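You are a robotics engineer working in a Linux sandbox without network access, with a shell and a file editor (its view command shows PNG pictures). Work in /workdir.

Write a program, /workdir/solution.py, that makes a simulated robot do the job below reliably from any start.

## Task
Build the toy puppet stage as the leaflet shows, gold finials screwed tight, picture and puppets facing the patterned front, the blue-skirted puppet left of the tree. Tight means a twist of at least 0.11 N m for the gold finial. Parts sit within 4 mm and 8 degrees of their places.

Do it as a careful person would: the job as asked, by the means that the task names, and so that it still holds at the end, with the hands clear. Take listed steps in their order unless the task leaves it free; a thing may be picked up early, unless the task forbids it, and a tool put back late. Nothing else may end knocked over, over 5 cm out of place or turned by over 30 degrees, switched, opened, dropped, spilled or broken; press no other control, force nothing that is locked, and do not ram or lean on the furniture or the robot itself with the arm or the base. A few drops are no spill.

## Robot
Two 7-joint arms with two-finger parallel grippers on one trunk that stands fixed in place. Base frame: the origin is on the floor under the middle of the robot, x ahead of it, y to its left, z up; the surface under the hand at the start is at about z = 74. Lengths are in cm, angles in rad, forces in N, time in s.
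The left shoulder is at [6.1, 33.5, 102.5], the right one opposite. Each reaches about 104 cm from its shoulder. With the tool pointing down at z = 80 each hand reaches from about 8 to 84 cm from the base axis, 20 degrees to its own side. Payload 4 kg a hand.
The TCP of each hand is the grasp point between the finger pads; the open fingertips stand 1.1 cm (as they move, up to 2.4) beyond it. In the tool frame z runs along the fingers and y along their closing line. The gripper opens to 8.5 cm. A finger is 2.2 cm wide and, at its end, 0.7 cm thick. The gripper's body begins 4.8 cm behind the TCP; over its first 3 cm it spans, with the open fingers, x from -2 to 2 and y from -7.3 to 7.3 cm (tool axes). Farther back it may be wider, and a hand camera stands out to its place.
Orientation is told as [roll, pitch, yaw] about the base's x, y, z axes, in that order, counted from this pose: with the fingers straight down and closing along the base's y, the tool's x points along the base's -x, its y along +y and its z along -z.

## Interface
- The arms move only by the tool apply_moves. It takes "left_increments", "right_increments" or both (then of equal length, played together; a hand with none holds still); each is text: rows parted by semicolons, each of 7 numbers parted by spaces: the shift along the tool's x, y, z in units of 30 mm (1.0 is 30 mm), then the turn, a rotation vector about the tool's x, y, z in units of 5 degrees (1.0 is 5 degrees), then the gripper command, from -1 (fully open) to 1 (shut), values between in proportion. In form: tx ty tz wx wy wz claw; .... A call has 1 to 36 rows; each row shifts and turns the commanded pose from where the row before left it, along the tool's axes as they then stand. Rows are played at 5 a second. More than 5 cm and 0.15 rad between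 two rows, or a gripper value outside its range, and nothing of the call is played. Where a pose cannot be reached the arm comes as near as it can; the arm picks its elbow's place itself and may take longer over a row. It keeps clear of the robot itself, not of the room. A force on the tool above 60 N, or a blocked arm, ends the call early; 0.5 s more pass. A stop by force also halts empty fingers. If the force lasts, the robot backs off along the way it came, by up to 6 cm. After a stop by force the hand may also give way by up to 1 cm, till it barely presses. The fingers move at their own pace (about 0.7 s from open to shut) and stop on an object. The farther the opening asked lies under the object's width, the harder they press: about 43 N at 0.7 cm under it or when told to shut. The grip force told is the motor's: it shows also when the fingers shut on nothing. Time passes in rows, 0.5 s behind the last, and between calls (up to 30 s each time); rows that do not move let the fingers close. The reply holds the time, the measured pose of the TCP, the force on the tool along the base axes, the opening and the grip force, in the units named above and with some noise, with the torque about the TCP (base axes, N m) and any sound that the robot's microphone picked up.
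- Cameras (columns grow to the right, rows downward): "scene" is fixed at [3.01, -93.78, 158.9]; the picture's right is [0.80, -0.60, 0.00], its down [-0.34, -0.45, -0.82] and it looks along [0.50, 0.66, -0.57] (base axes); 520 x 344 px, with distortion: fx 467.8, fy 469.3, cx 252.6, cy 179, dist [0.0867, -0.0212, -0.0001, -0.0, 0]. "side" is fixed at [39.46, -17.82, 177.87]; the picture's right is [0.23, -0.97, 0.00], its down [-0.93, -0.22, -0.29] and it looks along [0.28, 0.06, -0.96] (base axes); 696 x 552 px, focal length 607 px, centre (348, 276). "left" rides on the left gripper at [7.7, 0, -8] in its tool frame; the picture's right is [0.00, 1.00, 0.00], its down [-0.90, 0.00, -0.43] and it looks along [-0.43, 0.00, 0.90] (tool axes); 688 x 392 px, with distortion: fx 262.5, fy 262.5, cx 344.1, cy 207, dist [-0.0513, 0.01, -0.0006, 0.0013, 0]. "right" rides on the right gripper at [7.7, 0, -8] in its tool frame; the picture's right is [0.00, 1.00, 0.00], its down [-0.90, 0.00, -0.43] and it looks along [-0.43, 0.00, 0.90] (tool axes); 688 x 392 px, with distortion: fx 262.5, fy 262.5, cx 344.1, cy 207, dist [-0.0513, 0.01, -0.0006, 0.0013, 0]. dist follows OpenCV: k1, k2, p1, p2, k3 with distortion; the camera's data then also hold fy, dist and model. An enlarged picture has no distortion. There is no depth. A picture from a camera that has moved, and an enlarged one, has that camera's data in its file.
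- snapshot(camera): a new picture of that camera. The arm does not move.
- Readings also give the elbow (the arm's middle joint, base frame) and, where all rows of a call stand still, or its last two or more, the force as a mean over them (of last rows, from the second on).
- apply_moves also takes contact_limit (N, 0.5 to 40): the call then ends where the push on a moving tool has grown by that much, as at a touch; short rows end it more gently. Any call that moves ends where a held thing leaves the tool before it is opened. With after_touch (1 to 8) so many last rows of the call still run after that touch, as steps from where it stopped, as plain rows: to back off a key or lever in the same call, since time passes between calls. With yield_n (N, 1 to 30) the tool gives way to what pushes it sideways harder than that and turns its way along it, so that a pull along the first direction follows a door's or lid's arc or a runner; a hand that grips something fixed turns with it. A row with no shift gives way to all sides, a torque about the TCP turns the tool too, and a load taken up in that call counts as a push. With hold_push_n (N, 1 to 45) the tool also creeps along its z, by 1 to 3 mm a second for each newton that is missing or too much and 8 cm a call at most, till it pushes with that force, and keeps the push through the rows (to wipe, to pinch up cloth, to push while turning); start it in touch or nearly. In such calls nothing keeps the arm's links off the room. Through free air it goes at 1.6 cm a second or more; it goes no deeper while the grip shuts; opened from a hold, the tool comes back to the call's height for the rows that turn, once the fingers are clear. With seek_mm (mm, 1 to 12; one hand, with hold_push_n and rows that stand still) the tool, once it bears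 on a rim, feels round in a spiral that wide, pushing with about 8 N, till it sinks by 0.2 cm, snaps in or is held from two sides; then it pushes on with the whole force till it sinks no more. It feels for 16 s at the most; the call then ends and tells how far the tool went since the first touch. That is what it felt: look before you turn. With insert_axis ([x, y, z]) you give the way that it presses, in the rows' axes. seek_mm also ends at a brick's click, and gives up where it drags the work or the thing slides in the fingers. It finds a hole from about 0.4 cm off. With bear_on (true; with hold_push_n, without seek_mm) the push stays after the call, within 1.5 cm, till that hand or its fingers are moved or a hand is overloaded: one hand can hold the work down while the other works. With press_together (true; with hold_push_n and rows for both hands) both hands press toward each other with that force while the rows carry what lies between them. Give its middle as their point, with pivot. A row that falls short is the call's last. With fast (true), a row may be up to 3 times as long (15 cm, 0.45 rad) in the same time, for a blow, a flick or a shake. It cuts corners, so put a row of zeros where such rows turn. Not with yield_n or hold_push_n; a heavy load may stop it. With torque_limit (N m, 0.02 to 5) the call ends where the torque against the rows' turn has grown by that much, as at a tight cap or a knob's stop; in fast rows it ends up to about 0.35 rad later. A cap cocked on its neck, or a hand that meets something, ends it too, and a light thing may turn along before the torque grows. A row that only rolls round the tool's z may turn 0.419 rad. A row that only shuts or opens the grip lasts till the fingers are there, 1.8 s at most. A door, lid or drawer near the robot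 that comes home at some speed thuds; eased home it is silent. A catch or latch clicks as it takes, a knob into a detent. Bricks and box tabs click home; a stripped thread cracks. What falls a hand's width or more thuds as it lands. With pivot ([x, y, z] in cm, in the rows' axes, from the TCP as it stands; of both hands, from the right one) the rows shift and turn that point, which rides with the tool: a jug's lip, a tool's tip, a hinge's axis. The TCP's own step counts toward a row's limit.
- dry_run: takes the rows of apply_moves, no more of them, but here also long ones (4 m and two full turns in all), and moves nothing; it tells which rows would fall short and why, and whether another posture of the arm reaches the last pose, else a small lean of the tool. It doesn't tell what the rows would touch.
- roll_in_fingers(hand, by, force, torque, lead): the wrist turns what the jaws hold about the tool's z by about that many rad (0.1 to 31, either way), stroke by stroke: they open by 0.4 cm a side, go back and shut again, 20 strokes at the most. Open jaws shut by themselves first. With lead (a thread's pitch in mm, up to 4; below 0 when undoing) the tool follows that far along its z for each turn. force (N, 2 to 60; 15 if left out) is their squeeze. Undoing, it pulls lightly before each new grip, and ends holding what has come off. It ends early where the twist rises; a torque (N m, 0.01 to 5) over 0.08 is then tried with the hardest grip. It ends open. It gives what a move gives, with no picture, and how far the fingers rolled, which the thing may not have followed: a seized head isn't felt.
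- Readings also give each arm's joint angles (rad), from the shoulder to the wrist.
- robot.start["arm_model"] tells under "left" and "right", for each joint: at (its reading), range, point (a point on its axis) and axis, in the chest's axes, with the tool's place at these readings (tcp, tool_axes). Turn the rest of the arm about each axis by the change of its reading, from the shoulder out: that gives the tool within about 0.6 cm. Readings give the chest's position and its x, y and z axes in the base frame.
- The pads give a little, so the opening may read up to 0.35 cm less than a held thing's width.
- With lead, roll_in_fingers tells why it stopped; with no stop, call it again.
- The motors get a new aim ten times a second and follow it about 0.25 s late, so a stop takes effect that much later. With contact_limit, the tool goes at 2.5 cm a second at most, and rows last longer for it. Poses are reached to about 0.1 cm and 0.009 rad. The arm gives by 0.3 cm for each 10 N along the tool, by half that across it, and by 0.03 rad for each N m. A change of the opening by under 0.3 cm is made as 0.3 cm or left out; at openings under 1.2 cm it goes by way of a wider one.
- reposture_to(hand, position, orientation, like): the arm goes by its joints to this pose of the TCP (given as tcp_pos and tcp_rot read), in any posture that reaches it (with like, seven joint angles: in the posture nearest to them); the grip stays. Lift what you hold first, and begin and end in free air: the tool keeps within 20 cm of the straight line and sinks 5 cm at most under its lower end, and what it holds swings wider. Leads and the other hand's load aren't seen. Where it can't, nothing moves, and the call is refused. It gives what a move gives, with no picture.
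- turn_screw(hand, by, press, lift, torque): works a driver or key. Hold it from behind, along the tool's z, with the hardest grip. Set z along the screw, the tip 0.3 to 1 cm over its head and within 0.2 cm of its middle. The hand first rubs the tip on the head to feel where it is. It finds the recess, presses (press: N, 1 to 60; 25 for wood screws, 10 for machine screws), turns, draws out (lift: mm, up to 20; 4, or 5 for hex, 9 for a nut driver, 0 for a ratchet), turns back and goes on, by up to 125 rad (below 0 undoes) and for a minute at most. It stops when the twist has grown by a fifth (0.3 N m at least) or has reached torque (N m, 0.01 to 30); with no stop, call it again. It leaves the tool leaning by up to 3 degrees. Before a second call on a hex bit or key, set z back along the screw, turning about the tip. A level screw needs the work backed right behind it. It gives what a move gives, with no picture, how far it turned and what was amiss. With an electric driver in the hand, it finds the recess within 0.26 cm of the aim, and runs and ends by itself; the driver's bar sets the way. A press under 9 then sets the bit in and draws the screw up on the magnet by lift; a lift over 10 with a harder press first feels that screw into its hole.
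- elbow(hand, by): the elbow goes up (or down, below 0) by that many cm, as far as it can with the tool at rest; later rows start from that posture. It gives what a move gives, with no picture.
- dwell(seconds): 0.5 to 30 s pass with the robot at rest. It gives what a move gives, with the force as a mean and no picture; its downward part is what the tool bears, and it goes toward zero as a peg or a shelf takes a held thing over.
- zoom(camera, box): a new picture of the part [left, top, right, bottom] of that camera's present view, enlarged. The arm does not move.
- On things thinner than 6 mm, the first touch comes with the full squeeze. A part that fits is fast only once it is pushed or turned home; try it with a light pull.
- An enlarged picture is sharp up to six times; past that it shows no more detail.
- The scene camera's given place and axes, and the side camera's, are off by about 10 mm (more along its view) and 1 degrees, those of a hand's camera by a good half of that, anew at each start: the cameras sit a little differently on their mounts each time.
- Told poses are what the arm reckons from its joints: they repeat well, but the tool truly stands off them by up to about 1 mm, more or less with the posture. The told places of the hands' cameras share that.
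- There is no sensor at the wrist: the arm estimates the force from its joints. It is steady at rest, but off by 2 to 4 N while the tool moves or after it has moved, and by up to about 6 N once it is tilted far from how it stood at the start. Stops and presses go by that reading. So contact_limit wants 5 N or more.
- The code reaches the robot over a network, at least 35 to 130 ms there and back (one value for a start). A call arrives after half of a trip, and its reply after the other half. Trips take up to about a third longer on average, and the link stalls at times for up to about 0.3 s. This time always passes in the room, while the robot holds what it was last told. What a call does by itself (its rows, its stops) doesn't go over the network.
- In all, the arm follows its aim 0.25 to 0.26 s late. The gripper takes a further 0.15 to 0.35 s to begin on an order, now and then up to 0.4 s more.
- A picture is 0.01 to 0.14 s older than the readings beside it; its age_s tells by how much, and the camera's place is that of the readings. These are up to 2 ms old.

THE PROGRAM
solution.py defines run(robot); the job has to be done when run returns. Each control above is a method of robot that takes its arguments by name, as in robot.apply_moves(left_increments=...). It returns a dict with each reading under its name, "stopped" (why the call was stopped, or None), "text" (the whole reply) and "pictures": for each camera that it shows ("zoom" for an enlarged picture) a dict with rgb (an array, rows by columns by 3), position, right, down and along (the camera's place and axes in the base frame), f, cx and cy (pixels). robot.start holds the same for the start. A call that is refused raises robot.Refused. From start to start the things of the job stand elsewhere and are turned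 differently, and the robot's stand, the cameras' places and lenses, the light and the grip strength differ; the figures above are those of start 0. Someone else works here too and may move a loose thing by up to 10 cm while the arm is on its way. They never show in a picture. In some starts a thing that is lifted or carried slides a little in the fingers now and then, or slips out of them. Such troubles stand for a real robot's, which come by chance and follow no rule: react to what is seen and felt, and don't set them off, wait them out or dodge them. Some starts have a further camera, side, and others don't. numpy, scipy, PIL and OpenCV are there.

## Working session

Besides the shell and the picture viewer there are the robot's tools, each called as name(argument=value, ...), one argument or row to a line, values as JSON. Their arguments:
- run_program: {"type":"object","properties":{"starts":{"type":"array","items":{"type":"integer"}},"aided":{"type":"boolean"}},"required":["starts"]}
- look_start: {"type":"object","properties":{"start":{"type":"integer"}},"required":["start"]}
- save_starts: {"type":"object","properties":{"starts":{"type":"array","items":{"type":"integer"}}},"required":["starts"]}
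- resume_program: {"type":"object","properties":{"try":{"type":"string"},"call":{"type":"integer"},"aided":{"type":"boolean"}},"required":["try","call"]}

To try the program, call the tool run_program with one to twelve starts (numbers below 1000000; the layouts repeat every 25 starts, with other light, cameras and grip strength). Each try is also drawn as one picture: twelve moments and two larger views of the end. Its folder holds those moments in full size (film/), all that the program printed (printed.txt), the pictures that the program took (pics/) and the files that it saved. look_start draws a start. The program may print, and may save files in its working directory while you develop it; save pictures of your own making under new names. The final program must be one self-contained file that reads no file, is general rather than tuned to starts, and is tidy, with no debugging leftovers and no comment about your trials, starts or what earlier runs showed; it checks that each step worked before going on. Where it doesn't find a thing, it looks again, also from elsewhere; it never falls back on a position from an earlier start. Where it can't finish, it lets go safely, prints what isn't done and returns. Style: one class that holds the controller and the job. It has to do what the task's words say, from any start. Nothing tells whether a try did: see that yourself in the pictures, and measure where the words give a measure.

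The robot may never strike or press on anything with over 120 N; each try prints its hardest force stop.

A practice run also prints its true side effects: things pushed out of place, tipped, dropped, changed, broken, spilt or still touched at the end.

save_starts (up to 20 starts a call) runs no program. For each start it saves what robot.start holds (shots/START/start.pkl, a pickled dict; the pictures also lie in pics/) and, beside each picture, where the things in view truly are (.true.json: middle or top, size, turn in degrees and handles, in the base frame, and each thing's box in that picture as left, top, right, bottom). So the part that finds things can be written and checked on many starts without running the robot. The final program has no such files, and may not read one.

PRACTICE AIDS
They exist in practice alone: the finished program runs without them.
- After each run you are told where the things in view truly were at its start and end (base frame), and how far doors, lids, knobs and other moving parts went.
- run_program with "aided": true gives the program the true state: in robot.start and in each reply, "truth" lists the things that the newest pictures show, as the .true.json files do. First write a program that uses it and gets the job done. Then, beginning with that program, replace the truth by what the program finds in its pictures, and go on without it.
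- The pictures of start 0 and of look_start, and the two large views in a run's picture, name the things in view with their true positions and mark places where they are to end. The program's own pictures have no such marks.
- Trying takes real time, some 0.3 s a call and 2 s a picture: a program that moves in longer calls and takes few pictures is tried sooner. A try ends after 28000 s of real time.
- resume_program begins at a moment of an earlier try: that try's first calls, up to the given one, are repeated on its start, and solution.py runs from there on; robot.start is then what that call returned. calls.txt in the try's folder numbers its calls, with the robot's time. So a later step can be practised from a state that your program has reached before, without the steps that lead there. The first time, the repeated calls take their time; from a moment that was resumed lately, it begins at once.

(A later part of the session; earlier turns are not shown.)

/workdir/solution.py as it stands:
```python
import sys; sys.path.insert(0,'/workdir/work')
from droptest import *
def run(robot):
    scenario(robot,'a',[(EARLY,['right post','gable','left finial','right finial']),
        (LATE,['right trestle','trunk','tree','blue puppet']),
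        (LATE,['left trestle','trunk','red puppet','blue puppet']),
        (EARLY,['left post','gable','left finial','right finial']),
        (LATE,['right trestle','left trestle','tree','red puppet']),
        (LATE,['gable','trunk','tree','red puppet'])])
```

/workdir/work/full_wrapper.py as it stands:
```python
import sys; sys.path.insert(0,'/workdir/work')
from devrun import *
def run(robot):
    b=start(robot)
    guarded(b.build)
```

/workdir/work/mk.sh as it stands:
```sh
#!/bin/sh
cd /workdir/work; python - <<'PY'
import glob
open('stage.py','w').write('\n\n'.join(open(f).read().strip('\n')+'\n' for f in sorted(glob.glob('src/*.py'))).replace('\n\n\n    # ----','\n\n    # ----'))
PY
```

```bash
cd /workdir/runs/039_start304; ls | head -50; cut -c1-200 log.txt | grep -v "^ *[0-9]* *\(zoom\|apply\)" | head -220
```

```text
c043_install_right_post.pkl
c082_install_left_post.pkl
c1064_install_red_puppet.pkl
c1077_recover_.pkl
c1101_examine_red_puppet.pkl
c1107_examine_red_puppet.pkl
c1114_examine_red_puppet.pkl
c1124_examine_red_puppet.pkl
c1130_examine_red_puppet.pkl
c1136_examine_red_puppet.pkl
c1146_examine_red_puppet.pkl
c1152_examine_red_puppet.pkl
c1162_examine_red_puppet.pkl
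c1168_examine_red_puppet.pkl
c1174_examine_red_puppet.pkl
c1180_install_red_puppet.pkl
c1180_recover_.pkl
c1213_examine_red_puppet.pkl
c1219_examine_red_puppet.pkl
c1225_examine_red_puppet.pkl
c1235_examine_red_puppet.pkl
c1241_examine_red_puppet.pkl
c1247_examine_red_puppet.pkl
c1256_examine_red_puppet.pkl
c1262_examine_red_puppet.pkl
c1273_examine_red_puppet.pkl
c1279_examine_red_puppet.pkl
c1285_examine_red_puppet.pkl
c1291_install_red_puppet.pkl
c1291_recover_.pkl
c129_install_backdrop.pkl
c1312_examine_red_puppet.pkl
c1320_examine_red_puppet.pkl
c1326_examine_red_puppet.pkl
c1337_examine_red_puppet.pkl
c1344_examine_red_puppet.pkl
c1350_examine_red_puppet.pkl
c1360_examine_red_puppet.pkl
c1366_examine_red_puppet.pkl
c1372_examine_red_puppet.pkl
c1382_examine_red_puppet.pkl
c1388_examine_red_puppet.pkl
c1394_install_red_puppet.pkl
c1394_recover_.pkl
c1414_examine_red_puppet.pkl
c1420_examine_red_puppet.pkl
c1426_examine_red_puppet.pkl
c1436_examine_red_puppet.pkl
c1442_examine_red_puppet.pkl
c1449_examine_red_puppet.pkl
  0    0.0  SCENARIO 8 {'left trestle': 2, 'trunk': 5, 'red puppet': 5, 'blue puppet': 4}
  0    0.0  find 
  4    4.1   search floor
  4    4.1    guesses floor 1.53 0.81 (67.8 -11.5 -9) | 1.45 0.73 (67.9 -11.2 171) | 1.15 0.57 (68.3 -8.3 171)
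  6    4.1    fit/confirm floor: fit 0.59 seen 278 moved [ 0.24  0.1  -0.01] [ 0.   0.  -0.1] err [-0.1  -0.42 -0.  ] yaw -0 tilt 0/0
 14   20.5  park left
 22   37.2  park right
 23   40.8  fit/calibrate floor: fit 0.89 seen 1082 moved [0.06 0.53 0.08] [ 0. -0. -0.] err [-0.04  0.11  0.08] yaw -0 tilt 0/0
 23   40.8  fit/calibrate floor: fit 0.89 seen 1082 moved [-0.   -0.    0.01] [ 0. -0.  0.] err [-0.04  0.11  0.08] yaw -0 tilt 0/0
 23   40.8  find 
 27   48.3   search leaflet
 27   48.3    guesses leaflet 1.19 0.72 (83.8 -13.5 -12) | 0.54 0.22 (90.1 2.5 -43) | 0.44 0.22 (83.9 -30.2 13)
 29   48.3    fit/confirm leaflet: fit 0.67 seen 316 moved [0.07 0.07 0.  ] [-0.  -0.  -0.3] (no truth)
 29   48.3   search figure holder
 29   48.3    guesses figure holder 1.13 0.57 (78.7 12.1 -170) | 1.13 0.47 (60.6 -47.3 179) | 0.92 0.46 (66.4 -41.4 -86)
 31   48.3    fit/confirm figure holder: fit 0.68 seen 68 moved [-0.12 -0.56  0.01] [ 0.   0.  -0.4] err [16.82 59.03  0.09] yaw 5 tilt 0/0
 31   48.3    forget figure holder
 33   48.3    fit/confirm figure holder: fit 0.38 seen 80 moved [ 0.46  0.07 -0.01] [-0.  -0.   4.7] err [-0.04  0.28  0.07] yaw -0 tilt 0/0
 33   48.3   search gable
 33   48.3    guesses gable 1.35 0.77 (54.6 -2.6 -29) | 0.70 0.48 (52.0 -7.2 -29) | 0.44 0.27 (96.9 41.0 -38)
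 35   48.3    fit/confirm gable: fit 0.79 seen 163 moved [ 0.01 -0.01  0.01] [ 0.  -0.   0.1] err [-0.12  0.13  0.09] yaw -0 tilt 0/0
 35   48.3   search post holder
 35   48.3    guesses post holder 1.51 0.75 (78.2 16.4 -171) | 0.96 0.38 (79.4 15.1 -63) | 0.80 0.40 (67.3 -51.4 2)
 37   48.3    fit/confirm post holder: fit 0.56 seen 102 moved [0.18 0.13 0.01] [0. 0. 0.] (no truth)
 37   48.3   search trunk
 37   48.3    guesses trunk 1.46 0.71 (47.3 -31.9 -12) | 1.02 0.46 (46.8 -34.2 -12) | 0.94 0.43 (47.9 -29.2 -12)
 39   48.3    fit/confirm trunk: fit 0.79 seen 91 moved [0.   0.01 0.  ] [ 0. -0.  0.] err [-0.13  0.12  0.08] yaw -0 tilt 0/0
 39   48.3   search right finial
 39   48.3    guesses right finial 1.55 0.80 (52.9 16.4 176) | 1.54 0.83 (69.0 29.0 -173) | 0.77 0.50 (93.6 -54.9 -149)
 41   48.3    fit/confirm right finial: fit 0.77 seen 17 moved [0.1  0.07 0.01] [-0.  -0.  -0.6] err [-0.17  0.11  0.04] yaw 29 tilt 0/0
 41   48.3   search left finial
 41   48.3    guesses left finial 1.54 0.83 (69.0 29.0 -173) | 0.77 0.50 (93.6 -54.9 -149) | 0.64 0.41 (55.8 -1.3 173)
 43   48.3    fit/confirm left finial: fit 0.80 seen 17 moved [0.09 0.02 0.01] [-0.  -0.  -0.4] err [-0.11  0.2   0.04] yaw 39 tilt 0/0
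 43   48.3  install right post
 43   48.3   pick right post
 43   48.3    choose_grip right post left cost 0.0 at [-0.5  0.  10. ] z [ 0.71  0.   -0.71] x [-0.7  0.  -0.7]
 46   68.0    fit/spot post holder: fit 0.49 seen 50 moved [-0.15 -0.29 -0.01] [ 0.  -0.  -0.1] err [ 0.22 -0.03  0.08] yaw 0 tilt 0/0
 46   68.0    fit/spot right post: fit 0.75 seen 96 moved [-0.1  -0.29 -0.  ] [ 0.   0.  -0.1] err [-0.18 -0.05  0.13] yaw 0 tilt 0/0
 49   70.1    fit/spot post holder: fit 0.48 seen 47 moved [-0.03 -0.03 -0.01] [ 0.   0.  -0.1] err [ 0.19 -0.06  0.07] yaw 0 tilt 0/0
 49   70.1    fit/spot right post: fit 0.74 seen 97 moved [ 0.02 -0.02 -0.01] [-0.   0.1 -0.1] err [-0.16 -0.07  0.12] yaw 0 tilt 0/0
 53   76.8    set_jaws left 0.00 -> 1.98 [-0.9, -0.4, -0.3]
 54   78.7   park right
 56   85.4   enter left right post
 57   85.4     TRUTH green paint tin [96.6, -50.2, 76.5] -99.0 0
 60   85.4     trial/follow_slide right post 1.15 fit 0.69 at [0.02 0.07 0.06] [-0. -0. -0.]
 60   85.4     trial/follow_slide right post 1.15 fit 0.69 at [0.01 0.07 0.07] [-0. -0. -0.]
 60   85.4     fit/measure right post: fit 0.69 seen 93 moved [0.05 0.09 0.03] [-0.1 -0.5 -0. ] err [-0.11  0.1   0.11] yaw -0 tilt 1/1
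 60   85.4     fit/measure floor: fit 0.86 seen 130 moved [-0.07 -0.04 -0.01] [0.1 0.  0.1] err [-0.11  0.07  0.07] yaw -0 tilt 0/0
 60   85.4    measure left right post tips-mouths [[0.23, 0.09, 3.11]] part [  4.4  -12.4    4.81] [-0.5 -0.7 -0.3] force [-0.7, 0.3, -2.4]
 67   90.3     trial/follow_slide right post 1.10 fit 0.67 at [-0.03 -0.03  0.04] [-0.  0. -0.]
 67   90.3     trial/follow_slide right post 1.10 fit 0.67 at [-0.02 -0.03  0.04] [-0.  0. -0.]
 67   90.3     fit/measure right post: fit 0.67 seen 100 moved [ 0.01 -0.01  0.01] [ 0.   0.1 -0. ] err [-0.16  0.03  0.18] yaw -0 tilt 0/0
 67   90.3     fit/measure floor: fit 0.82 seen 118 moved [-0.01  0.01 -0.01] [0.1 0.  0. ] err [-0.12  0.08  0.07] yaw -0 tilt 0/0
 67   90.3    measure left right post tips-mouths [[0.12, -0.05, 0.47]] part [  4.31 -12.55   2.17] [-0.2 -0.2 -0.3] force [0.0, 0.1, -1.2]
 74   95.1     trial/follow_slide right post 1.13 fit 0.67 at [-0.03 -0.03  0.01] [-0.  0. -0.]
 74   95.1     trial/follow_slide right post 1.13 fit 0.67 at [-0.03 -0.03  0.01] [-0.  0. -0.]
 74   95.1     fit/measure right post: fit 0.66 seen 94 moved [ 0.01 -0.01 -0.02] [ 0.   0.2 -0. ] err [-0.14  0.12  0.11] yaw -0 tilt 0/0
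 74   95.1     fit/measure floor: fit 0.78 seen 116 moved [-0.02  0.01 -0.  ] [ 0.  0. -0.] err [-0.14  0.09  0.07] yaw -0 tilt 0/0
 74   95.1    measure left right post tips-mouths [[0.01, 0.03, -0.49]] part [  4.21 -12.47   1.21] [-0.2  0.  -0.3] force [-1.2, -0.2, -1.3]
 74   95.1   lower left right post
 78   99.0     trial/follow_slide right post 1.10 fit 0.66 at [-0.02 -0.01  0.04] [-0.  0. -0.]
 78   99.0     trial/follow_slide right post 1.06 fit 0.65 at [-0.02 -0.01  0.06] [-0.  0. -0.]
 78   99.0     fit/measure right post: fit 0.66 seen 67 moved [-0.    0.01  0.01] [ 0.  0. -0.] err [-0.19  0.02  0.18] yaw 0 tilt 0/0
 78   99.0     fit/measure floor: fit 0.81 seen 70 moved [-0.   -0.01 -0.  ] [0. 0. 0.] err [-0.25  0.07  0.07] yaw -0 tilt 0/0
 78   99.0    measure left right post tips-mouths [[-0.01, -0.06, -1.62]] part [  4.19 -12.56   0.08] [-0.1 -0.1  0.2] force [-0.9, 1.2, 3.1]
 78   99.0   release left
 79  101.1    set_jaws left 3.40 -> 3.39 [-0.1, 0.6, -0.5]
 81  103.9    TRUTH grooved stage post [69.7, -24.0, 84.4] 81.0 0
 82  103.9    fit/check right post: fit 0.72 seen 94 moved [-0.01 -0.02 -0.02] [ 0.1 -0.1 -1.8] err [-0.2  -0.01  0.16] yaw -2 tilt 0/0
 82  103.9    fit/check floor: fit 0.87 seen 118 moved [ 0.01  0.   -0.  ] [ 0.  0. -0.] err [-0.24  0.08  0.07] yaw -0 tilt 0/0
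 82  103.9   check left right post sunk [1.64]off (array([ 0.  , -0.07,  0.06]), array([-0. , -0.2, -1.5]))
 82  103.9  RESULT right post True
 82  103.9  install left post
 82  103.9   pick left post
 82  103.9    choose_grip left post left cost 0.0 at [ 0.5  0.  10. ] z [-0.71  0.   -0.71] x [-0.7  0.   0.7]
 85  109.6    fit/spot post holder: fit 0.60 seen 79 moved [-0.03 -0.02  0.  ] [-0.   0.1 -0.6] err [ 0.16 -0.09  0.07] yaw -0 tilt 0/0
 85  109.6    fit/spot left post: fit 0.74 seen 46 moved [0.18 0.02 0.01] [-0.2  0.3 -0.5] err [-0.1  -0.1   0.13] yaw -0 tilt 0/0
 88  111.6    fit/spot post holder: fit 0.84 seen 62 moved [-0.18  0.03  0.01] [-0.   0.   0.2] err [-0.03 -0.06  0.08] yaw -0 tilt 0/0
 88  111.6    fit/spot left post: fit 0.73 seen 36 moved [-0.03  0.05  0.01] [-0.   0.2  0.4] err [-0.12 -0.05  0.14] yaw 0 tilt 1/0
 91  116.9    set_jaws left 0.00 -> 1.98 [-0.7, -0.9, -0.1]
 93  123.0   enter left left post
 95  125.9     watch right True az -135 el 28 d 42
 98  132.2     watch right True az -74 el 29 d 42
100  132.2     trial/follow_slide left post 1.14 fit 0.74 at [0.07 0.07 0.11] [-0. -1.  0.]
100  132.2     trial/follow_slide left post 1.15 fit 0.75 at [0.07 0.07 0.11] [-0. -1.  0.]
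100  132.2     fit/measure left post: fit 0.74 seen 180 moved [0.08 0.13 0.09] [-0.3 -0.8  0.1] err [-0.1   0.11  0.22] yaw -0 tilt 1/1
100  132.2     fit/measure floor: fit 0.85 seen 127 moved [ 0.15  0.01 -0.01] [ 0.1  0.  -0. ] err [-0.09  0.08  0.07] yaw -0 tilt 0/0
100  132.2    measure left left post tips-mouths [[-0.07, 0.06, 3.09]] part [ 4.11 12.57  4.79] [   0.9   -0.8 -179.9] force [0.2, 0.4, -1.1]
107  143.9     watch right True az -134 el 28 d 42
109  143.9     trial/follow_slide left post 1.12 fit 0.72 at [ 0.01 -0.04  0.01] [-0. -0.  0.]
109  143.9     trial/follow_slide left post 1.12 fit 0.72 at [ 0.01 -0.04  0.01] [-0. -0.  0.]
109  143.9     fit/measure left post: fit 0.71 seen 183 moved [0.01 0.   0.  ] [-0.1  0.   0.1] err [-0.05  0.08  0.17] yaw -0 tilt 0/0
109  143.9     fit/measure floor: fit 0.84 seen 140 moved [-0.01 -0.04 -0.  ] [0.1 0.  0.1] err [-0.1   0.05  0.08] yaw -0 tilt 0/0
109  143.9    measure left left post tips-mouths [[0.03, 0.13, 0.42]] part [ 4.23 12.62  2.12] [ -0.2  -0.4 179.6] force [-0.7, 0.0, -1.2]
119  152.8     trial/follow_slide left post 1.13 fit 0.72 at [-0.06 -0.07 -0.02] [-0.  0.  0.]
119  152.8     trial/follow_slide left post 1.13 fit 0.72 at [-0.06 -0.07 -0.02] [-0.  0.  0.]
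119  152.8     fit/measure left post: fit 0.71 seen 79 moved [-0.02 -0.01 -0.03] [0.  0.1 0. ] err [-0.11  0.05  0.2 ] yaw -0 tilt 0/0
119  152.8     fit/measure floor: fit 0.83 seen 70 moved [-0.02 -0.02  0.  ] [ 0.   0.  -0.1] err [-0.02  0.03  0.08] yaw -0 tilt 0/0
119  152.8    measure left left post tips-mouths [[-0.01, 0.01, -0.44]] part [ 4.19 12.5   1.26] [ -0.1  -0.4 179.7] force [0.4, 0.5, -1.9]
119  152.8   lower left left post
124  156.8     trial/follow_slide left post 1.06 fit 0.72 at [-0.04 -0.11  0.02] [-0. -0.  0.]
124  156.8     trial/follow_slide left post 1.13 fit 0.73 at [-0.04 -0.1   0.01] [-0.  0.  0.]
124  156.8     fit/measure left post: fit 0.70 seen 78 moved [-0.   -0.02  0.01] [-0.  -0.1  0. ] err [-0.09  0.1   0.22] yaw 0 tilt 0/0
124  156.8     fit/measure floor: fit 0.85 seen 69 moved [-0.01 -0.01 -0.  ] [-0.  0. -0.] err [-0.04  0.02  0.08] yaw -0 tilt 0/0
124  156.8    measure left left post tips-mouths [[0.01, 0.01, -1.62]] part [ 4.21 12.52  0.08] [   0.1   -0.2 -179.7] force [-2.4, 1.1, 3.3]
124  156.8   release left
125  159.0    set_jaws left 3.40 -> 3.39 [-1.4, 0.4, -0.8]
127  161.8    TRUTH grooved stage post [73.7, 0.6, 84.4] -99.0 0
129  161.8    fit/check left post: fit 0.73 seen 122 moved [-0.06 -0.05  0.  ] [-0.   0.1  0. ] err [-0.14  0.05  0.23] yaw 0 tilt 0/0
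129  161.8    fit/check floor: fit 0.88 seen 83 moved [-0.01 -0.01 -0.  ] [-0.  0. -0.] err [-0.05  0.02  0.08] yaw -0 tilt 0/0
129  161.8   check left left post sunk [1.62]off (array([0.04, 0.04, 0.08]), array([0.2, 0. , 0.3]))
129  161.8  RESULT left post True
129  161.8  install backdrop
129  161.8   pick backdrop
129  161.8    choose_grip backdrop right cost 3.3 at [ 0.   1.2 12.6] z [ 0.    0.5  -0.87] x [-0.   0.9  0.5]
131  168.9    TRUTH yellow paint tin [93.1, -56.3, 76.5] -59.0 0
132  168.9    fit/spot figure holder: fit 0.58 seen 118 moved [0.02 0.45 0.  ] [-0.   0.   0.4] err [-0.02  0.73  0.08] yaw -0 tilt 0/0
132  168.9    fit/spot backdrop: fit 0.71 seen 41 moved [ 0.    0.49 -0.  ] [-0.  -0.   0.5] err [-0.01  0.73  0.08] yaw 0 tilt 0/0
135  170.4    fit/spot figure holder: fit 0.57 seen 116 moved [-0.03  0.02 -0.  ] [-0.  0. -0.] err [-0.05  0.75  0.08] yaw -0 tilt 0/0
135  170.4    fit/spot backdrop: fit 0.64 seen 46 moved [-0.02  0.02 -0.  ] [-0.   0.1 -0.1] err [-0.03  0.75  0.07] yaw -0 tilt 0/0
138  176.3    set_jaws right 0.00 -> 0.51 [0.6, 0.0, 0.6]
139  178.3   park left
141  188.6   enter right backdrop
144  193.5     watch left True az -180 el 14 d 30
146  193.5     watch left False az -180 el 14 d 30
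146  193.5     trial/follow_slide backdrop 1.09 fit 0.75 at [-0.18 -0.74 -0.02] [-0.  0.  0.]
146  193.5     trial/follow_slide backdrop 1.04 fit 0.75 at [-0.18 -0.78 -0.02] [-0.  0.  0.]
146  193.5     fit/measure backdrop: fit 0.76 seen 189 moved [-0.16 -0.65  0.01] [ 0.  -0.3 -0.1] err [-0.01  0.06  0.15] yaw 0 tilt 0/0
146  193.5     fit/measure floor: fit 0.86 seen 134 moved [-0.03  0.05 -0.03] [0.1 0.  0. ] err [-0.08  0.06  0.06] yaw -0 tilt 0/0
146  193.5     fit/measure right post: fit 0.66 seen 78 moved [ 0.04 -0.   -0.04] [0.3 0.4 0.5] err [-0.05  0.1   0.09] yaw 0 tilt 1/0
146  193.5     fit/measure left post: fit 0.73 seen 108 moved [-0.04  0.06 -0.02] [-0.   0.1  0.3] err [-0.14  0.14  0.11] yaw 0 tilt 0/0
146  193.5    measure right backdrop tips-mouths [[-3.68, -0.63, 0.85], [-3.6, -0.81, 0.95]] part [ 0.62 -0.73 15.9 ] [-0.2 -0.2  0.5] force [-2.1, -0.6, -1.7]
155  206.3     watch left True az 134 el 14 d 30
158  206.3     trial/follow_slide backdrop 1.11 fit 0.77 at [-0.11 -0.12 -0.06] [-0.  0. -0.]
158  206.3     trial/follow_slide backdrop 1.14 fit 0.77 at [-0.11 -0.12 -0.07] [-0.  0. -0.]
158  206.3     fit/measure backdrop: fit 0.79 seen 369 moved [-0.11 -0.05 -0.02] [ 0.  -0.1 -0.1] err [-0.12  0.04  0.1 ] yaw 0 tilt 2/2
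158  206.3     fit/measure floor: fit 0.85 seen 138 moved [-0.06 -0.03 -0.06] [ 0.   0.1 -0.1] err [-0.13  0.03  0.02] yaw -0 tilt 0/0
158  206.3     fit/measure right post: fit 0.74 seen 163 moved [-0.02 -0.12 -0.07] [0.4 0.2 0.4] err [-0.14  0.04  0.06] yaw 0 tilt 0/0
158  206.3     fit/measure left post: fit 0.75 seen 208 moved [-0.04 -0.02 -0.06] [-0.1  0.   0.5] err [-0.18  0.11  0.07] yaw 0 tilt 0/0
158  206.3    measure right backdrop tips-mouths [[-0.16, 0.09, 1.4], [0.03, -0.0, 0.39]] part [ 4.17  0.01 15.9 ] [2.4 0.2 0.7] force [-1.7, 0.1, -1.3]
165  210.6     trial/follow_slide backdrop 1.00 fit 0.77 at [ 0.02 -0.16  0.05] [-2.  0.  0.]
165  210.6     trial/follow_slide backdrop 0.85 fit 0.48 at [-0.45 -3.5   0.05] [-2.  0.  0.]
165  210.6     fit/measure backdrop: fit 0.80 seen 179 moved [ 0.02 -0.09  0.09] [-2.1  0.3  0. ] err [-0.16  0.03  0.01] yaw 0 tilt 0/0
165  210.6     fit/measure floor: fit 0.84 seen 91 moved [-0.03  0.05 -0.  ] [ 0.   0.  -0.1] err [-0.17  0.08  0.02] yaw -0 tilt 0/0
165  210.6     fit/measure right post: fit 0.67 seen 82 moved [-0.12 -0.24 -0.  ] [ 1.8 -0.4 -0. ] err [-0.16 -0.   -0.05] yaw -1 tilt 2/2
165  210.6     fit/measure left post: fit 0.72 seen 101 moved [-0.02  0.04 -0.  ] [0.  0.  0.2] err [-0.19  0.15  0.07] yaw 1 tilt 0/0
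165  210.6    measure right backdrop tips-mouths [[-0.27, -0.38, 0.1], [0.01, 0.02, 0.08]] part [ 4.09 -0.47 15.1 ] [-0.   0.2  0.8] force [-0.9, -0.1, 2.7]
173  218.2     watch left True az -180 el 28 d 30
175  218.2     trial/follow_slide backdrop 1.09 fit 0.74 at [-0.01 -0.11  0.02] [-0.  0.  0.]
175  218.2     trial/follow_slide backdrop 1.11 fit 0.74 at [-0.01 -0.11  0.01] [-0.  0.  0.]
175  218.2     fit/measure backdrop: fit 0.76 seen 337 moved [-0.01 -0.03  0.05] [ 0. -0.  0.] err [-0.1   0.03  0.07] yaw 1 tilt 2/2
175  218.2     fit/measure floor: fit 0.85 seen 158 moved [ 0.   -0.03 -0.04] [0.  0.1 0. ] err [-0.16  0.05  0.04] yaw -0 tilt 0/0
175  218.2     fit/measure right post: fit 0.72 seen 154 moved [ 0.02 -0.23 -0.04] [1.2 0.1 0.8] err [-0.12  0.03 -0.01] yaw -1 tilt 1/1
175  218.2     fit/measure left post: fit 0.74 seen 169 moved [ 0.01 -0.01 -0.05] [-0.1  0.   0.6] err [-0.19  0.13  0.08] yaw 0 tilt 0/0
175  218.2    measure right backdrop tips-mouths [[-0.03, -0.49, 1.4], [-0.14, -0.35, 0.46]] part [ 4.14 -0.57 15.94] [ 2.2 -0.1 -0.1] force [-1.5, 1.3, -0.5]
182  222.7     trial/follow_slide backdrop 1.05 fit 0.71 at [ 0.02 -0.11 -0.05] [-0.  0.  0.]
182  222.7     trial/follow_slide backdrop 0.58 fit 0.21 at [-0.71 -4.38 -0.21] [ 3. -0. -0.]
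182  222.7     fit/measure backdrop: fit 0.74 seen 190 moved [ 0.01 -0.03 -0.02] [-0.1 -0.  -0. ] err [-0.13  0.09  0.14] yaw 1 tilt 2/2
182  222.7     fit/measure floor: fit 0.85 seen 132 moved [0.05 0.   0.  ] [ 0. -0.  0.] err [-0.11  0.05  0.05] yaw -0 tilt 0/0
182  222.7     fit/measure right post: fit 0.67 seen 74 moved [ 0.1   0.07 -0.  ] [-0.5  0.3  0.3] err [-0.01 -0.   -0.01] yaw -0 tilt 1/0
182  222.7     fit/measure left post: fit 0.76 seen 131 moved [ 0.03 -0.    0.01] [ 0.  -0.1  0.2] err [-0.15  0.13  0.09] yaw 1 tilt 0/0
182  222.7    measure right backdrop tips-mouths [[0.06, -0.11, 0.45], [-0.14, -0.12, -0.45]] part [ 4.21 -0.2  15.01] [ 2.2 -0.1 -0.2] force [-2.0, 1.2, -1.3]
188  224.6     trial/follow_slide backdrop 0.99 fit 0.71 at [ 0.   -0.07 -0.04] [0. 0. 0.]
188  224.6     trial/follow_slide backdrop 0.69 fit 0.41 at [-0.63 -4.12 -0.18] [-0.  0. -0.]
188  224.6     fit/measure backdrop: fit 0.74 seen 191 moved [0.01 0.02 0.02] [ 0.  -0.  -0.1] err [-0.15  0.07  0.11] yaw 0 tilt 2/2
188  224.6     fit/measure floor: fit 0.85 seen 133 moved [ 0.05 -0.02 -0.02] [0.2 0.  0.2] err [-0.06  0.04  0.06] yaw -0 tilt 0/0
188  224.6     fit/measure right post: fit 0.64 seen 78 moved [ 0.24 -0.1  -0.07] [0.5 0.9 0.3] err [ 0.07  0.04 -0.04] yaw -1 tilt 1/0
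188  224.6     fit/measure left post: fit 0.75 seen 130 moved [ 0.02 -0.    0.01] [-0.  -0.1  0.5] err [-0.14  0.11  0.14] yaw 0 tilt 0/0
188  224.6    measure right backdrop tips-mouths [[0.02, 0.01, 0.38], [-0.23, -0.14, -0.44]] part [ 4.21 -0.07 14.97] [ 2.  -0.1  0.1] force [-0.6, 2.0, -1.5]
199  232.7     trial/follow_slide backdrop 0.99 fit 0.71 at [-0.01 -0.08 -0.04] [-0.  0.  0.]
199  232.7     trial/follow_slide backdrop 0.56 fit 0.20 at [-0.55 -3.45 -0.82] [16. -3.  0.]
199  232.7     fit/measure backdrop: fit 0.74 seen 188 moved [-0.    0.01  0.03] [-0. -0.  0.] err [-0.09  0.06  0.13] yaw 0 tilt 2/2
199  232.7     fit/measure floor: fit 0.85 seen 131 moved [-0.01  0.   -0.  ] [ 0. -0. -0.] err [-0.06  0.04  0.06] yaw -0 tilt 0/0
199  232.7     fit/measure right post: fit 0.65 seen 78 moved [-0.   -0.02 -0.01] [ 0.1 -0.  -0.1] err [ 0.07  0.02 -0.06] yaw 0 tilt 1/0
199  232.7     fit/measure left post: fit 0.76 seen 129 moved [-0.  0.  0.] [-0.  -0.   0.1] err [-0.14  0.11  0.14] yaw 0 tilt 0/0
199  232.7    measure right backdrop tips-mouths [[-0.01, -0.01, -0.4], [-0.26, -0.13, -1.21]] part [ 4.19 -0.08 14.19] [ 2.  -0.1  0.1] force [-0.7, -1.5, -0.9]
199  232.7   lower right backdrop
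209  247.9     trial/follow_slide backdrop 0.97 fit 0.65 at [-0.03  0.03 -0.05] [ 0.  0. -0.]
209  247.9     trial/follow_slide backdrop 0.93 fit 0.58 at [-0.11 -0.55 -0.15] [ 0.  0. -0.]
209  247.9     fit/measure backdrop: fit 0.66 seen 192 moved [-0.03  0.   -0.14] [ 0.2  0.1 -0.1] err [-0.1   0.06  0.02] yaw 0 tilt 0/0
209  247.9     fit/measure floor: fit 0.85 seen 108 moved [-0.04 -0.04  0.01] [-0. -0.  0.] err [-0.2   0.    0.07] yaw -0 tilt 0/0
209  247.9     fit/measure right post: fit 0.62 seen 92 moved [ 0.01 -0.01  0.02] [-0.3  0.2 -0.3] err [-0.02  0.01 -0.04] yaw -0 tilt 1/1
209  247.9     fit/measure left post: fit 0.65 seen 110 moved [-0.01 -0.02  0.01] [-0.1  0.3 -0.3] err [-0.15  0.09  0.06] yaw 0 tilt 0/0
209  247.9    measure right backdrop tips-mouths [[0.01, 0.03, -15.04], [-0.06, -0.13, -15.04]] part [ 4.36 -0.02 -0.04] [0.1 0.  0.6] force [-2.0, 0.2, 1.9]
209  247.9   release right
210  250.8    set_jaws right 1.90 -> 1.89 [1.0, 0.3, 0.4]
212  253.9    TRUTH painted backdrop [71.7, -11.8, 83.8] -99.0 0
216  253.9    fit/check backdrop: fit 0.67 seen 253 moved [-0.1   0.01  0.01] [-0.1 -0.2 -0.3] err [-0.1   0.07  0.03] yaw 0 tilt 0/0
216  253.9    fit/check floor: fit 0.84 seen 160 moved [-0.01  0.01 -0.  ] [-0.  -0.  -0.1] err [-0.21  0.01  0.07] yaw -0 tilt 0/0
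216  253.9    fit/check right post: fit 0.62 seen 110 moved [-0.14  0.02  0.02] [-0.1 -0.9 -0.2] err [-0.06  0.04  0.08] yaw -0 tilt 0/0
216  253.9    fit/check left post: fit 0.65 seen 145 moved [-0.03  0.02  0.  ] [-0.  -0.1 -0.5] err [-0.17  0.11  0.16] yaw -0 tilt 0/0
216  253.9   check right backdrop sunk [15.04 15.03]off (array([ 0.1 , -0.04, -0.02]), array([-0. , -0.2,  0.4]))
216  253.9  RESULT backdrop True
216  253.9  install gable
216  253.9   pick gable
216  253.9    choose_grip gable right cost 1.9 at [ 0.  -0.3  4.6] z [ 0.    0.34 -0.94] x [-0.   0.9  0.3]
216  253.9    park left
219  262.5    guesses gable 1.40 0.76 (54.7 -2.4 -29)
219  262.5    fit/spot gable: fit 0.76 seen 92 moved [-0.   -0.01  0.  ] [ 0.  0. -0.] err [0.   0.32 0.1 ] yaw -0 tilt 0/0
221  264.5    guesses gable 1.45 0.76 (54.7 -2.4 -29)
221  264.5    fit/spot gable: fit 0.77 seen 81 moved [-0.   -0.01  0.  ] [ 0.  0. -0.] err [0.02 0.33 0.1 ] yaw -0 tilt 0/0
224  269.8    set_jaws right 0.00 -> 1.41 [-1.4, -0.7, -0.7]
226  274.8   enter right gable
228  279.9     watch left True az 151 el 29 d 30
232  282.6     watch left True az 120 el 15 d 30
236  288.5     watch left True az -180 el 14 d 30
238  288.5     trial/follow_slide gable 1.41 fit 0.77 at [-0.08 -0.16 -0.02] [ 0.  0. -0.]
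238  288.5     trial/follow_slide gable 1.41 fit 0.77 at [-0.08 -0.16 -0.02] [ 0.  0. -0.]
238  288.5     fit/measure gable: fit 0.77 seen 326 moved [-0.16 -0.27  0.01] [0.1 0.2 0. ] err [-0.15 -0.02  0.08] yaw 0 tilt 0/0
238  288.5     fit/measure floor: fit 0.83 seen 66 moved [ 0.02 -0.06 -0.05] [-0.1  0.   0. ] err [-0.19 -0.05  0.03] yaw -0 tilt 0/0
238  288.5     fit/measure right post: fit 0.69 seen 158 moved [ 0.03 -0.09 -0.03] [0.2 0.  0.1] err [-0.12  0.02  0.1 ] yaw -0 tilt 0/0
238  288.5     fit/measure left post: fit 0.67 seen 86 moved [ 0.05 -0.01 -0.06] [-0.3  0.3 -0. ] err [-0.13  0.07  0.06] yaw -0 tilt 0/0
238  288.5    measure right gable tips-mouths [[-0.18, -0.42, 3.1], [-0.06, -0.25, 3.01]] part [ 4.11 -0.34 20.86] [0.2 0.3 0.2] force [-1.1, 2.0, -0.2]
246  297.5     watch left True az 136 el 15 d 30
248  297.5     trial/follow_slide gable 1.38 fit 0.76 at [ 0.08  0.11 -0.  ] [-0.  0. -0.]
248  297.5     trial/follow_slide gable 1.37 fit 0.76 at [ 0.08  0.11 -0.  ] [-0.  0. -0.]
248  297.5     fit/measure gable: fit 0.76 seen 254 moved [ 0.04 -0.05 -0.01] [ 0.1  0.2 -0.1] err [-0.08 -0.09  0.07] yaw -0 tilt 2/2
248  297.5     fit/measure floor: fit 0.82 seen 64 moved [-0.01 -0.03 -0.04] [-0.   0.  -0.1] err [-0.2  -0.08  0.04] yaw -0 tilt 0/0
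248  297.5     fit/measure right post: fit 0.66 seen 108 moved [-0.   -0.06 -0.04] [ 0.2  0.1 -0.2] err [-0.13 -0.01  0.09] yaw -0 tilt 0/0
248  297.5     fit/measure left post: fit 0.64 seen 88 moved [ 0.04  0.04 -0.04] [-0.5  0.2 -0.3] err [-0.13  0.07  0.08] yaw -0 tilt 1/0
```

```bash
cd /workdir/work; cat > key.sh <<'EOF'
#!/bin/sh
# key.sh RUNDIR from to [extra regex]
awk -v a=${2:-0} -v b=${3:-99999} '$1>=a && $1<=b' /workdir/runs/$1/log.txt | grep -E "TROUBLE|RESULT|DROP|examine|choose_grip|hand_over|TRUTH (black|green ban|gold|blue|red|leaf|carved|grooved|painted|stage)|recover|PRINT|set_jaws .* 0.00|check (left|right)${4:+|$4}" | cut -c1-210
EOF
chmod +x key.sh; ./key.sh 039_start304 270 760
```

```text
283  331.1    TRUTH carved gable [71.7, -11.7, 94.1] -99.0 0
287  331.1    fit/check right post: fit 0.68 seen 4 moved [ 0.05 -0.03 -0.01] [ 0.3  0.2 -0. ] err [-0.05  0.08  0.08] yaw -0 tilt 0/0
287  331.1    fit/check left post: fit 0.66 seen 47 moved [ 0.01  0.01 -0.  ] [ 0. -0. -0.] err [-0.11  0.1   0.08] yaw 0 tilt 0/0
287  331.1   check right gable sunk [2.76 2.69]off (array([0.13, 0.07, 0.08]), array([-0.1,  0.4,  0.2]))
287  331.1  RESULT gable True
287  331.1    choose_grip right trestle left cost 3.6 at [-0.6  0.   3.3] z [ 0.5   0.   -0.87] x [-0.9  0.  -0.5]
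297  344.2    set_jaws left 0.00 -> 1.41 [-0.6, -0.3, -0.1]
332  393.1    TRUTH black trestle [62.4, -19.5, 77.6] -99.0 0
334  393.1    fit/check right trestle: fit 0.61 seen 81 moved [ 0.   -0.02 -0.02] [-0.4 -0.2 -0.4] err [-0.07  0.04  0.11] yaw -1 tilt 0/0
334  393.1   check left right trestle sunk [1.69]off (array([ 0.01, -0.05,  0.01]), array([-0.5, -0.1, -0.7]))
334  393.1  RESULT right trestle True
334  393.1    choose_grip left trestle left cost 3.0 at [0.  0.  3.1] z [ 0.  0. -1.] x [-1.  0.  0.]
344  405.4    set_jaws left 0.00 -> 1.41 [-1.0, -0.4, 0.0]
345  407.4   DROP left trestle at row 2
346  410.0  TROUBLE the left trestle slipped out of the fingers call<call<drive<travel<install<persist
346  410.0  recover 
351  423.6   TRUTH black trestle [60.8, 19.3, 76.2] -79.0 90
377  442.1     examine left trestle views 371-377 n 50 no  0.2 0.46 0.57 t90 | -3.7 0.35 0.56 t117 | -4.2 0.27 0.44 t90
384  455.2     examine left trestle views 378-384 n 50 no  3.9 0.71 0.81 t90 | 1.4 0.51 0.63 t90 | 0.9 0.48 0.64 t90
398  487.3     examine left trestle views 393-398 n 50 no  -0.9 0.40 0.62 t84 | -1.9 0.40 0.62 t89 | -4.7 0.36 0.57 t68
405  502.2     examine left trestle views 399-405 n 50 no  6.0 0.66 0.79 t91 | 2.6 0.51 0.64 t43 | 2.5 0.56 0.72 t76
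411  514.9     examine left trestle views 406-411 n 50 no  4.2 0.65 0.78 t92 | 3.3 0.68 0.84 t92 | 3.3 0.58 0.76 t143
422  543.6     examine left trestle views 416-422 n 50 no  -11.4 0.32 0.56 t86 | -17.2 0.22 0.37 t131 | -17.5 0.20 0.37 t142
428  556.9     examine left trestle views 423-428 n 50 no  2.4 0.51 0.76 t90 | 1.4 0.54 0.72 t91 | 0.3 0.58 0.77 t90
434  569.1     examine left trestle views 429-434 n 50 no  1.6 0.48 0.64 t80 | 1.4 0.51 0.65 t90 | 0.8 0.47 0.58 t102
434  569.1  TROUBLE not found: left trestle need<install<persist
434  569.1  recover 
461  603.0     examine left trestle views 458-461 n 50 no  -4.0 0.29 0.47 t93 | -6.1 0.15 0.28 t127 | -6.1 0.16 0.31 t77
472  631.2     examine left trestle views 466-472 n 8 FOUND  err [-0.06 -0.01 -0.02] yaw 0 tilt 90/90 38.9 0.76 1.30 t90 | -13.5 0.34 0.66 t83 | -22.8 0.27 0.53 t90
472  631.2    choose_grip left trestle left cost 4.0 at [-0.6  0.   3.3] z [ 0.5   0.   -0.87] x [-0.9  0.  -0.5]
481  647.7    set_jaws left 0.00 -> 1.41 [0.4, 0.4, -0.5]
516  693.8    TRUTH black trestle [65.3, -1.4, 77.6] 81.0 0
518  693.8    fit/check left trestle: fit 0.71 seen 86 moved [-0.03 -0.03 -0.04] [ 0.1 -0.   0.7] err [-0.11  0.14  0.06] yaw 1 tilt 0/0
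518  693.8   check left left trestle sunk [1.68]off (array([-0.03,  0.  ,  0.02]), array([-0. ,  0.5,  0.9]))
518  693.8  RESULT left trestle True
518  693.8    choose_grip trunk right cost 8.3 at [0.  0.9 1.6] z [ 0.   -0.5  -0.87] x [ 0.   0.9 -0.5]
528  715.6    set_jaws right 0.00 -> 3.26 [-0.2, 1.6, 2.2]
529  717.0   DROP trunk at row 5
530  720.3  TROUBLE the trunk slipped out of the fingers call<call<drive<travel<install<persist
530  720.3  recover 
540  745.7   TRUTH green banana trunk [46.6, -17.5, 75.4] -95.0 180
563  785.9     examine trunk views 558-563 n 50 FOUND  err [-0.12  0.12  0.06] yaw -43 tilt 180/180 46.9 0.73 1.49 t179 | 46.8 0.73 1.48 t179 | 40.8 0.67 1.46 t86
563  785.9    choose_grip trunk left cost 20.9 at [ 0.   7.  -1.3] z [0. 0. 1.] x [ 0. -1.  0.]
571  811.0    set_jaws left 0.00 -> 3.26 [0.7, -0.8, 0.3]
572  812.4   hand_over left trunk
586  839.2    set_jaws right 0.00 -> 3.26 [-1.9, 0.6, -0.8]
641  889.0  TROUBLE the trunk would not go home lower<install<persist
641  889.0  recover 
646  906.2   TRUTH black trestle [64.2, -1.1, 78.6] 80.0 30
646  906.2   TRUTH black trestle [61.2, -19.3, 78.6] -99.0 30
661  921.0     TRUTH black trestle [63.5, -1.0, 78.9] 81.0 47
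661  921.0     TRUTH black trestle [61.8, -19.4, 78.7] -99.0 12
703  955.6     TRUTH black trestle [62.9, -0.9, 78.9] 79.0 50
718  963.4  TROUBLE the trunk would not go home lower<install<persist
718  963.4  recover 
```

```bash
cd /workdir/work; awk '$1>=572 && $1<=646' ../runs/039_start304/log.txt | grep -v "trial/\|fit/measure floor" | cut -c1-190; ls ../runs/039_start304/o6[0-4]*
```

```text
572  812.4   hand_over left trunk
572  812.4    park right
578  828.9    fit/spot trunk: fit 0.65 seen 66 moved [-0.04 -0.    0.05] [-1.5  0.5  0.5] err [-0.05  0.13  0.03] yaw -67 tilt 105/104
581  831.6    fit/spot trunk: fit 0.64 seen 60 moved [0.   0.   0.01] [ 0.1  0.  -0.1] err [-0.04  0.13  0.05] yaw -67 tilt 106/104
586  839.2    set_jaws right 0.00 -> 3.26 [-1.9, 0.6, -0.8]
586  839.2    release left
587  840.6     set_jaws left 4.70 -> 4.77 [2.4, 0.0, -1.9]
588  843.3   park left
590  850.9   enter right trunk
592  850.9     watch left False az 93 el 24 d 78
592  850.9     fit/measure trunk: fit 0.69 seen 42 moved [-0.09 -0.    0.18] [-0.3 -0.2 -0.3] err [-0.04  0.36  0.03] yaw 0 tilt 0/6
592  850.9     fit/measure right trestle: fit 0.59 seen 3 moved [ 0.02  0.23 -0.02] [ 0.1 -0.4  0.2] err [-0.09  0.34  0.11] yaw 0 tilt 0/0
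592  850.9     fit/measure left trestle: fit 0.75 seen 27 moved [ 0.01  0.25 -0.01] [-0.4  0.2 -0.1] err [-0.11  0.43  0.12] yaw -0 tilt 0/0
592  850.9    measure right trunk tips-mouths [[-2.08, -0.29, 2.05], [-2.21, -0.36, 2.18]] part [-5.97 -0.3   7.66] [-0.4 -0.2 -0.6] force [-1.1, -0.5, 1.1]
597  855.8     watch left False az 94 el 24 d 78
597  855.8     fit/measure trunk: fit 0.69 seen 41 moved [-0.01  0.04 -0.04] [-0.1 -0.2 -0.2] err [-0.07  0.35  0.09] yaw -0 tilt 3/6
597  855.8     fit/measure right trestle: fit 0.10 seen 0 moved [-0.02  0.02  0.01] [-0.1 -0.1 -0.1] err [-0.08  0.36  0.14] yaw -0 tilt 0/0
597  855.8     fit/measure left trestle: fit 0.74 seen 35 moved [ 0.    0.03 -0.02] [-0.6  0.1 -0.2] err [-0.11  0.44  0.11] yaw -0 tilt 1/0
597  855.8    measure right trunk tips-mouths [[-0.02, 0.08, 1.38], [-0.03, 0.02, 0.35]] part [-3.82 -0.01  6.41] [ 3.2  0.2 -0. ] force [-0.7, 0.6, 2.4]
606  863.5     fit/measure trunk: fit 0.67 seen 40 moved [ 0.01 -0.02  0.03] [-0.1 -0.  -0. ] err [-0.08  0.39  0.07] yaw -0 tilt 3/6
606  863.5     fit/measure right trestle: fit 0.22 seen 3 moved [ 0.01 -0.03  0.  ] [-0.   0.1  0. ] err [-0.08  0.33  0.14] yaw -0 tilt 0/0
606  863.5     fit/measure left trestle: fit 0.75 seen 30 moved [ 0.   -0.03 -0.01] [-0.1  0.1 -0. ] err [-0.11  0.42  0.1 ] yaw -0 tilt 1/0
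606  863.5    measure right trunk tips-mouths [[-0.02, 0.04, 0.56], [-0.05, -0.01, -0.45]] part [-3.83 -0.04  5.59] [ 3.1  0.2 -0. ] force [0.7, -0.1, 3.3]
610  868.9     watch left True az 119 el 14 d 30
612  868.9     fit/measure trunk: fit 0.63 seen 94 moved [-0.04 -0.06 -0.01] [ 0.2 -0.5 -0.4] err [-0.13  0.25  0.06] yaw -0 tilt 4/7
612  868.9     fit/measure right trestle: fit 0.68 seen 32 moved [-0.02 -0.13 -0.01] [ 0.2  0.3 -0.3] err [-0.1   0.2   0.02] yaw -0 tilt 0/1
612  868.9     fit/measure left trestle: fit 0.78 seen 77 moved [-0.05 -0.08 -0.02] [-0.5  0.4 -0.7] err [-0.14  0.32  0.11] yaw -1 tilt 1/0
612  868.9    measure right trunk tips-mouths [[0.07, 0.02, 0.44], [0.02, 0.02, -0.74]] part [-3.73 -0.05  5.4 ] [ 3.6 -0.2 -0.1] force [0.2, 1.6, 0.8]
623  877.8     fit/measure trunk: fit 0.64 seen 94 moved [-0.01 -0.02 -0.02] [ 0. -0. -0.] err [-0.06  0.24  0.11] yaw -0 tilt 3/6
623  877.8     fit/measure right trestle: fit 0.61 seen 27 moved [-0.07 -0.02 -0.  ] [ 0.  -0.3 -0.2] err [-0.06  0.18  0.02] yaw -0 tilt 0/0
623  877.8     fit/measure left trestle: fit 0.73 seen 81 moved [ 0.01 -0.01 -0.01] [ 0.1  0.2 -0.2] err [-0.13  0.31  0.1 ] yaw -1 tilt 1/0
623  877.8    measure right trunk tips-mouths [[-0.08, 0.0, -0.46], [-0.06, 0.01, -1.53]] part [-3.86 -0.07  4.56] [ 3.3  0.  -0.2] force [-1.7, 0.6, 0.8]
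623  877.8   lower right trunk
625  881.9      > apply_moves stopped in row 6 (right hand): touch [] ('right', [-1.3, -0.7, 4.1])
629  881.9     fit/measure trunk: fit 0.67 seen 85 moved [-0.   -0.04  0.02] [ 0.3 -0.1 -0. ] err [-0.1   0.31  0.08] yaw -0 tilt 0/5
629  881.9     fit/measure right trestle: fit 0.59 seen 27 moved [ 0.03  0.01 -0.01] [-0.2  0.3 -0.1] err [-0.03  0.19  0.01] yaw -1 tilt 0/0
629  881.9     fit/measure left trestle: fit 0.66 seen 81 moved [0.04 0.02 0.  ] [-0.2 -0.2 -0.1] err [-0.09  0.23  0.  ] yaw -1 tilt 1/0
629  881.9    measure right trunk tips-mouths [[-0.07, -0.01, -1.69], [-0.05, -0.03, -1.76]] part [-3.81  0.    3.84] [ 0.2  0.3 -0.1] force [-1.3, -0.7, 4.1]
631  885.5      > apply_moves stopped in row 5 (right hand): touch [] ('right', [-1.4, 0.8, 4.3])
635  885.5     fit/measure trunk: fit 0.67 seen 84 moved [ 0.    0.01 -0.02] [ 0.3 -0.1 -0. ] err [-0.1   0.24  0.03] yaw -0 tilt 0/5
635  885.5     fit/measure right trestle: fit 0.57 seen 27 moved [ 0.01  0.01 -0.01] [-0.2  0.   0. ] err [-0.02  0.21 -0.  ] yaw -1 tilt 0/1
635  885.5     fit/measure left trestle: fit 0.66 seen 79 moved [ 0.    0.02 -0.  ] [-0.1 -0.1 -0. ] err [-0.09  0.25  0.  ] yaw -1 tilt 1/0
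635  885.5    measure right trunk tips-mouths [[-0.06, -0.0, -1.74], [-0.06, -0.03, -1.8]] part [-3.81  0.03  3.79] [ 0.2  0.3 -0.1] force [-1.4, 0.8, 4.3]
637  889.0      > apply_moves stopped in row 5 (right hand): touch [] ('right', [-3.8, 2.7, 5.4])
641  889.0     fit/measure trunk: fit 0.67 seen 85 moved [ 0.01 -0.01 -0.01] [ 0. -0. -0.] err [-0.07  0.24  0.07] yaw -0 tilt 0/5
641  889.0     fit/measure right trestle: fit 0.58 seen 27 moved [ 0.02 -0.   -0.  ] [-0.1  0.  -0.1] err [-0.11  0.21 -0.  ] yaw -1 tilt 1/0
641  889.0     fit/measure left trestle: fit 0.66 seen 80 moved [ 0.02 -0.   -0.01] [-0.   0.2  0. ] err [-0.06  0.25 -0.01] yaw -1 tilt 1/0
641  889.0    measure right trunk tips-mouths [[-0.07, -0.0, -1.79], [-0.06, -0.03, -1.85]] part [-3.79  0.05  3.75] [ 0.2  0.5 -0.1] force [-3.8, 2.7, 5.4]
641  889.0  TROUBLE the trunk would not go home lower<install<persist
641  889.0  recover 
641  889.0   retreat left
641  889.0   retreat right
642  892.0    park right
646  906.2   TRUTH black trestle [64.2, -1.1, 78.6] 80.0 30
646  906.2   TRUTH black trestle [61.2, -19.3, 78.6] -99.0 30
../runs/039_start304/o606_measure_trunk.jpg
../runs/039_start304/o612_measure_trunk.jpg
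../runs/039_start304/o623_measure_trunk.jpg
../runs/039_start304/o629_measure_trunk.jpg
../runs/039_start304/o635_measure_trunk.jpg
../runs/039_start304/o641_measure_trunk.jpg
../runs/039_start304/o647_confirm_right_finial.jpg
../runs/039_start304/o648_confirm_left_finial.jpg
../runs/039_start304/o649_confirm_leaflet.jpg
```

```bash
cd /workdir; sh work/mk.sh; cp work/full_wrapper.py solution.py; diff -r work/src work/src_039 && echo same
```

```text
same
```

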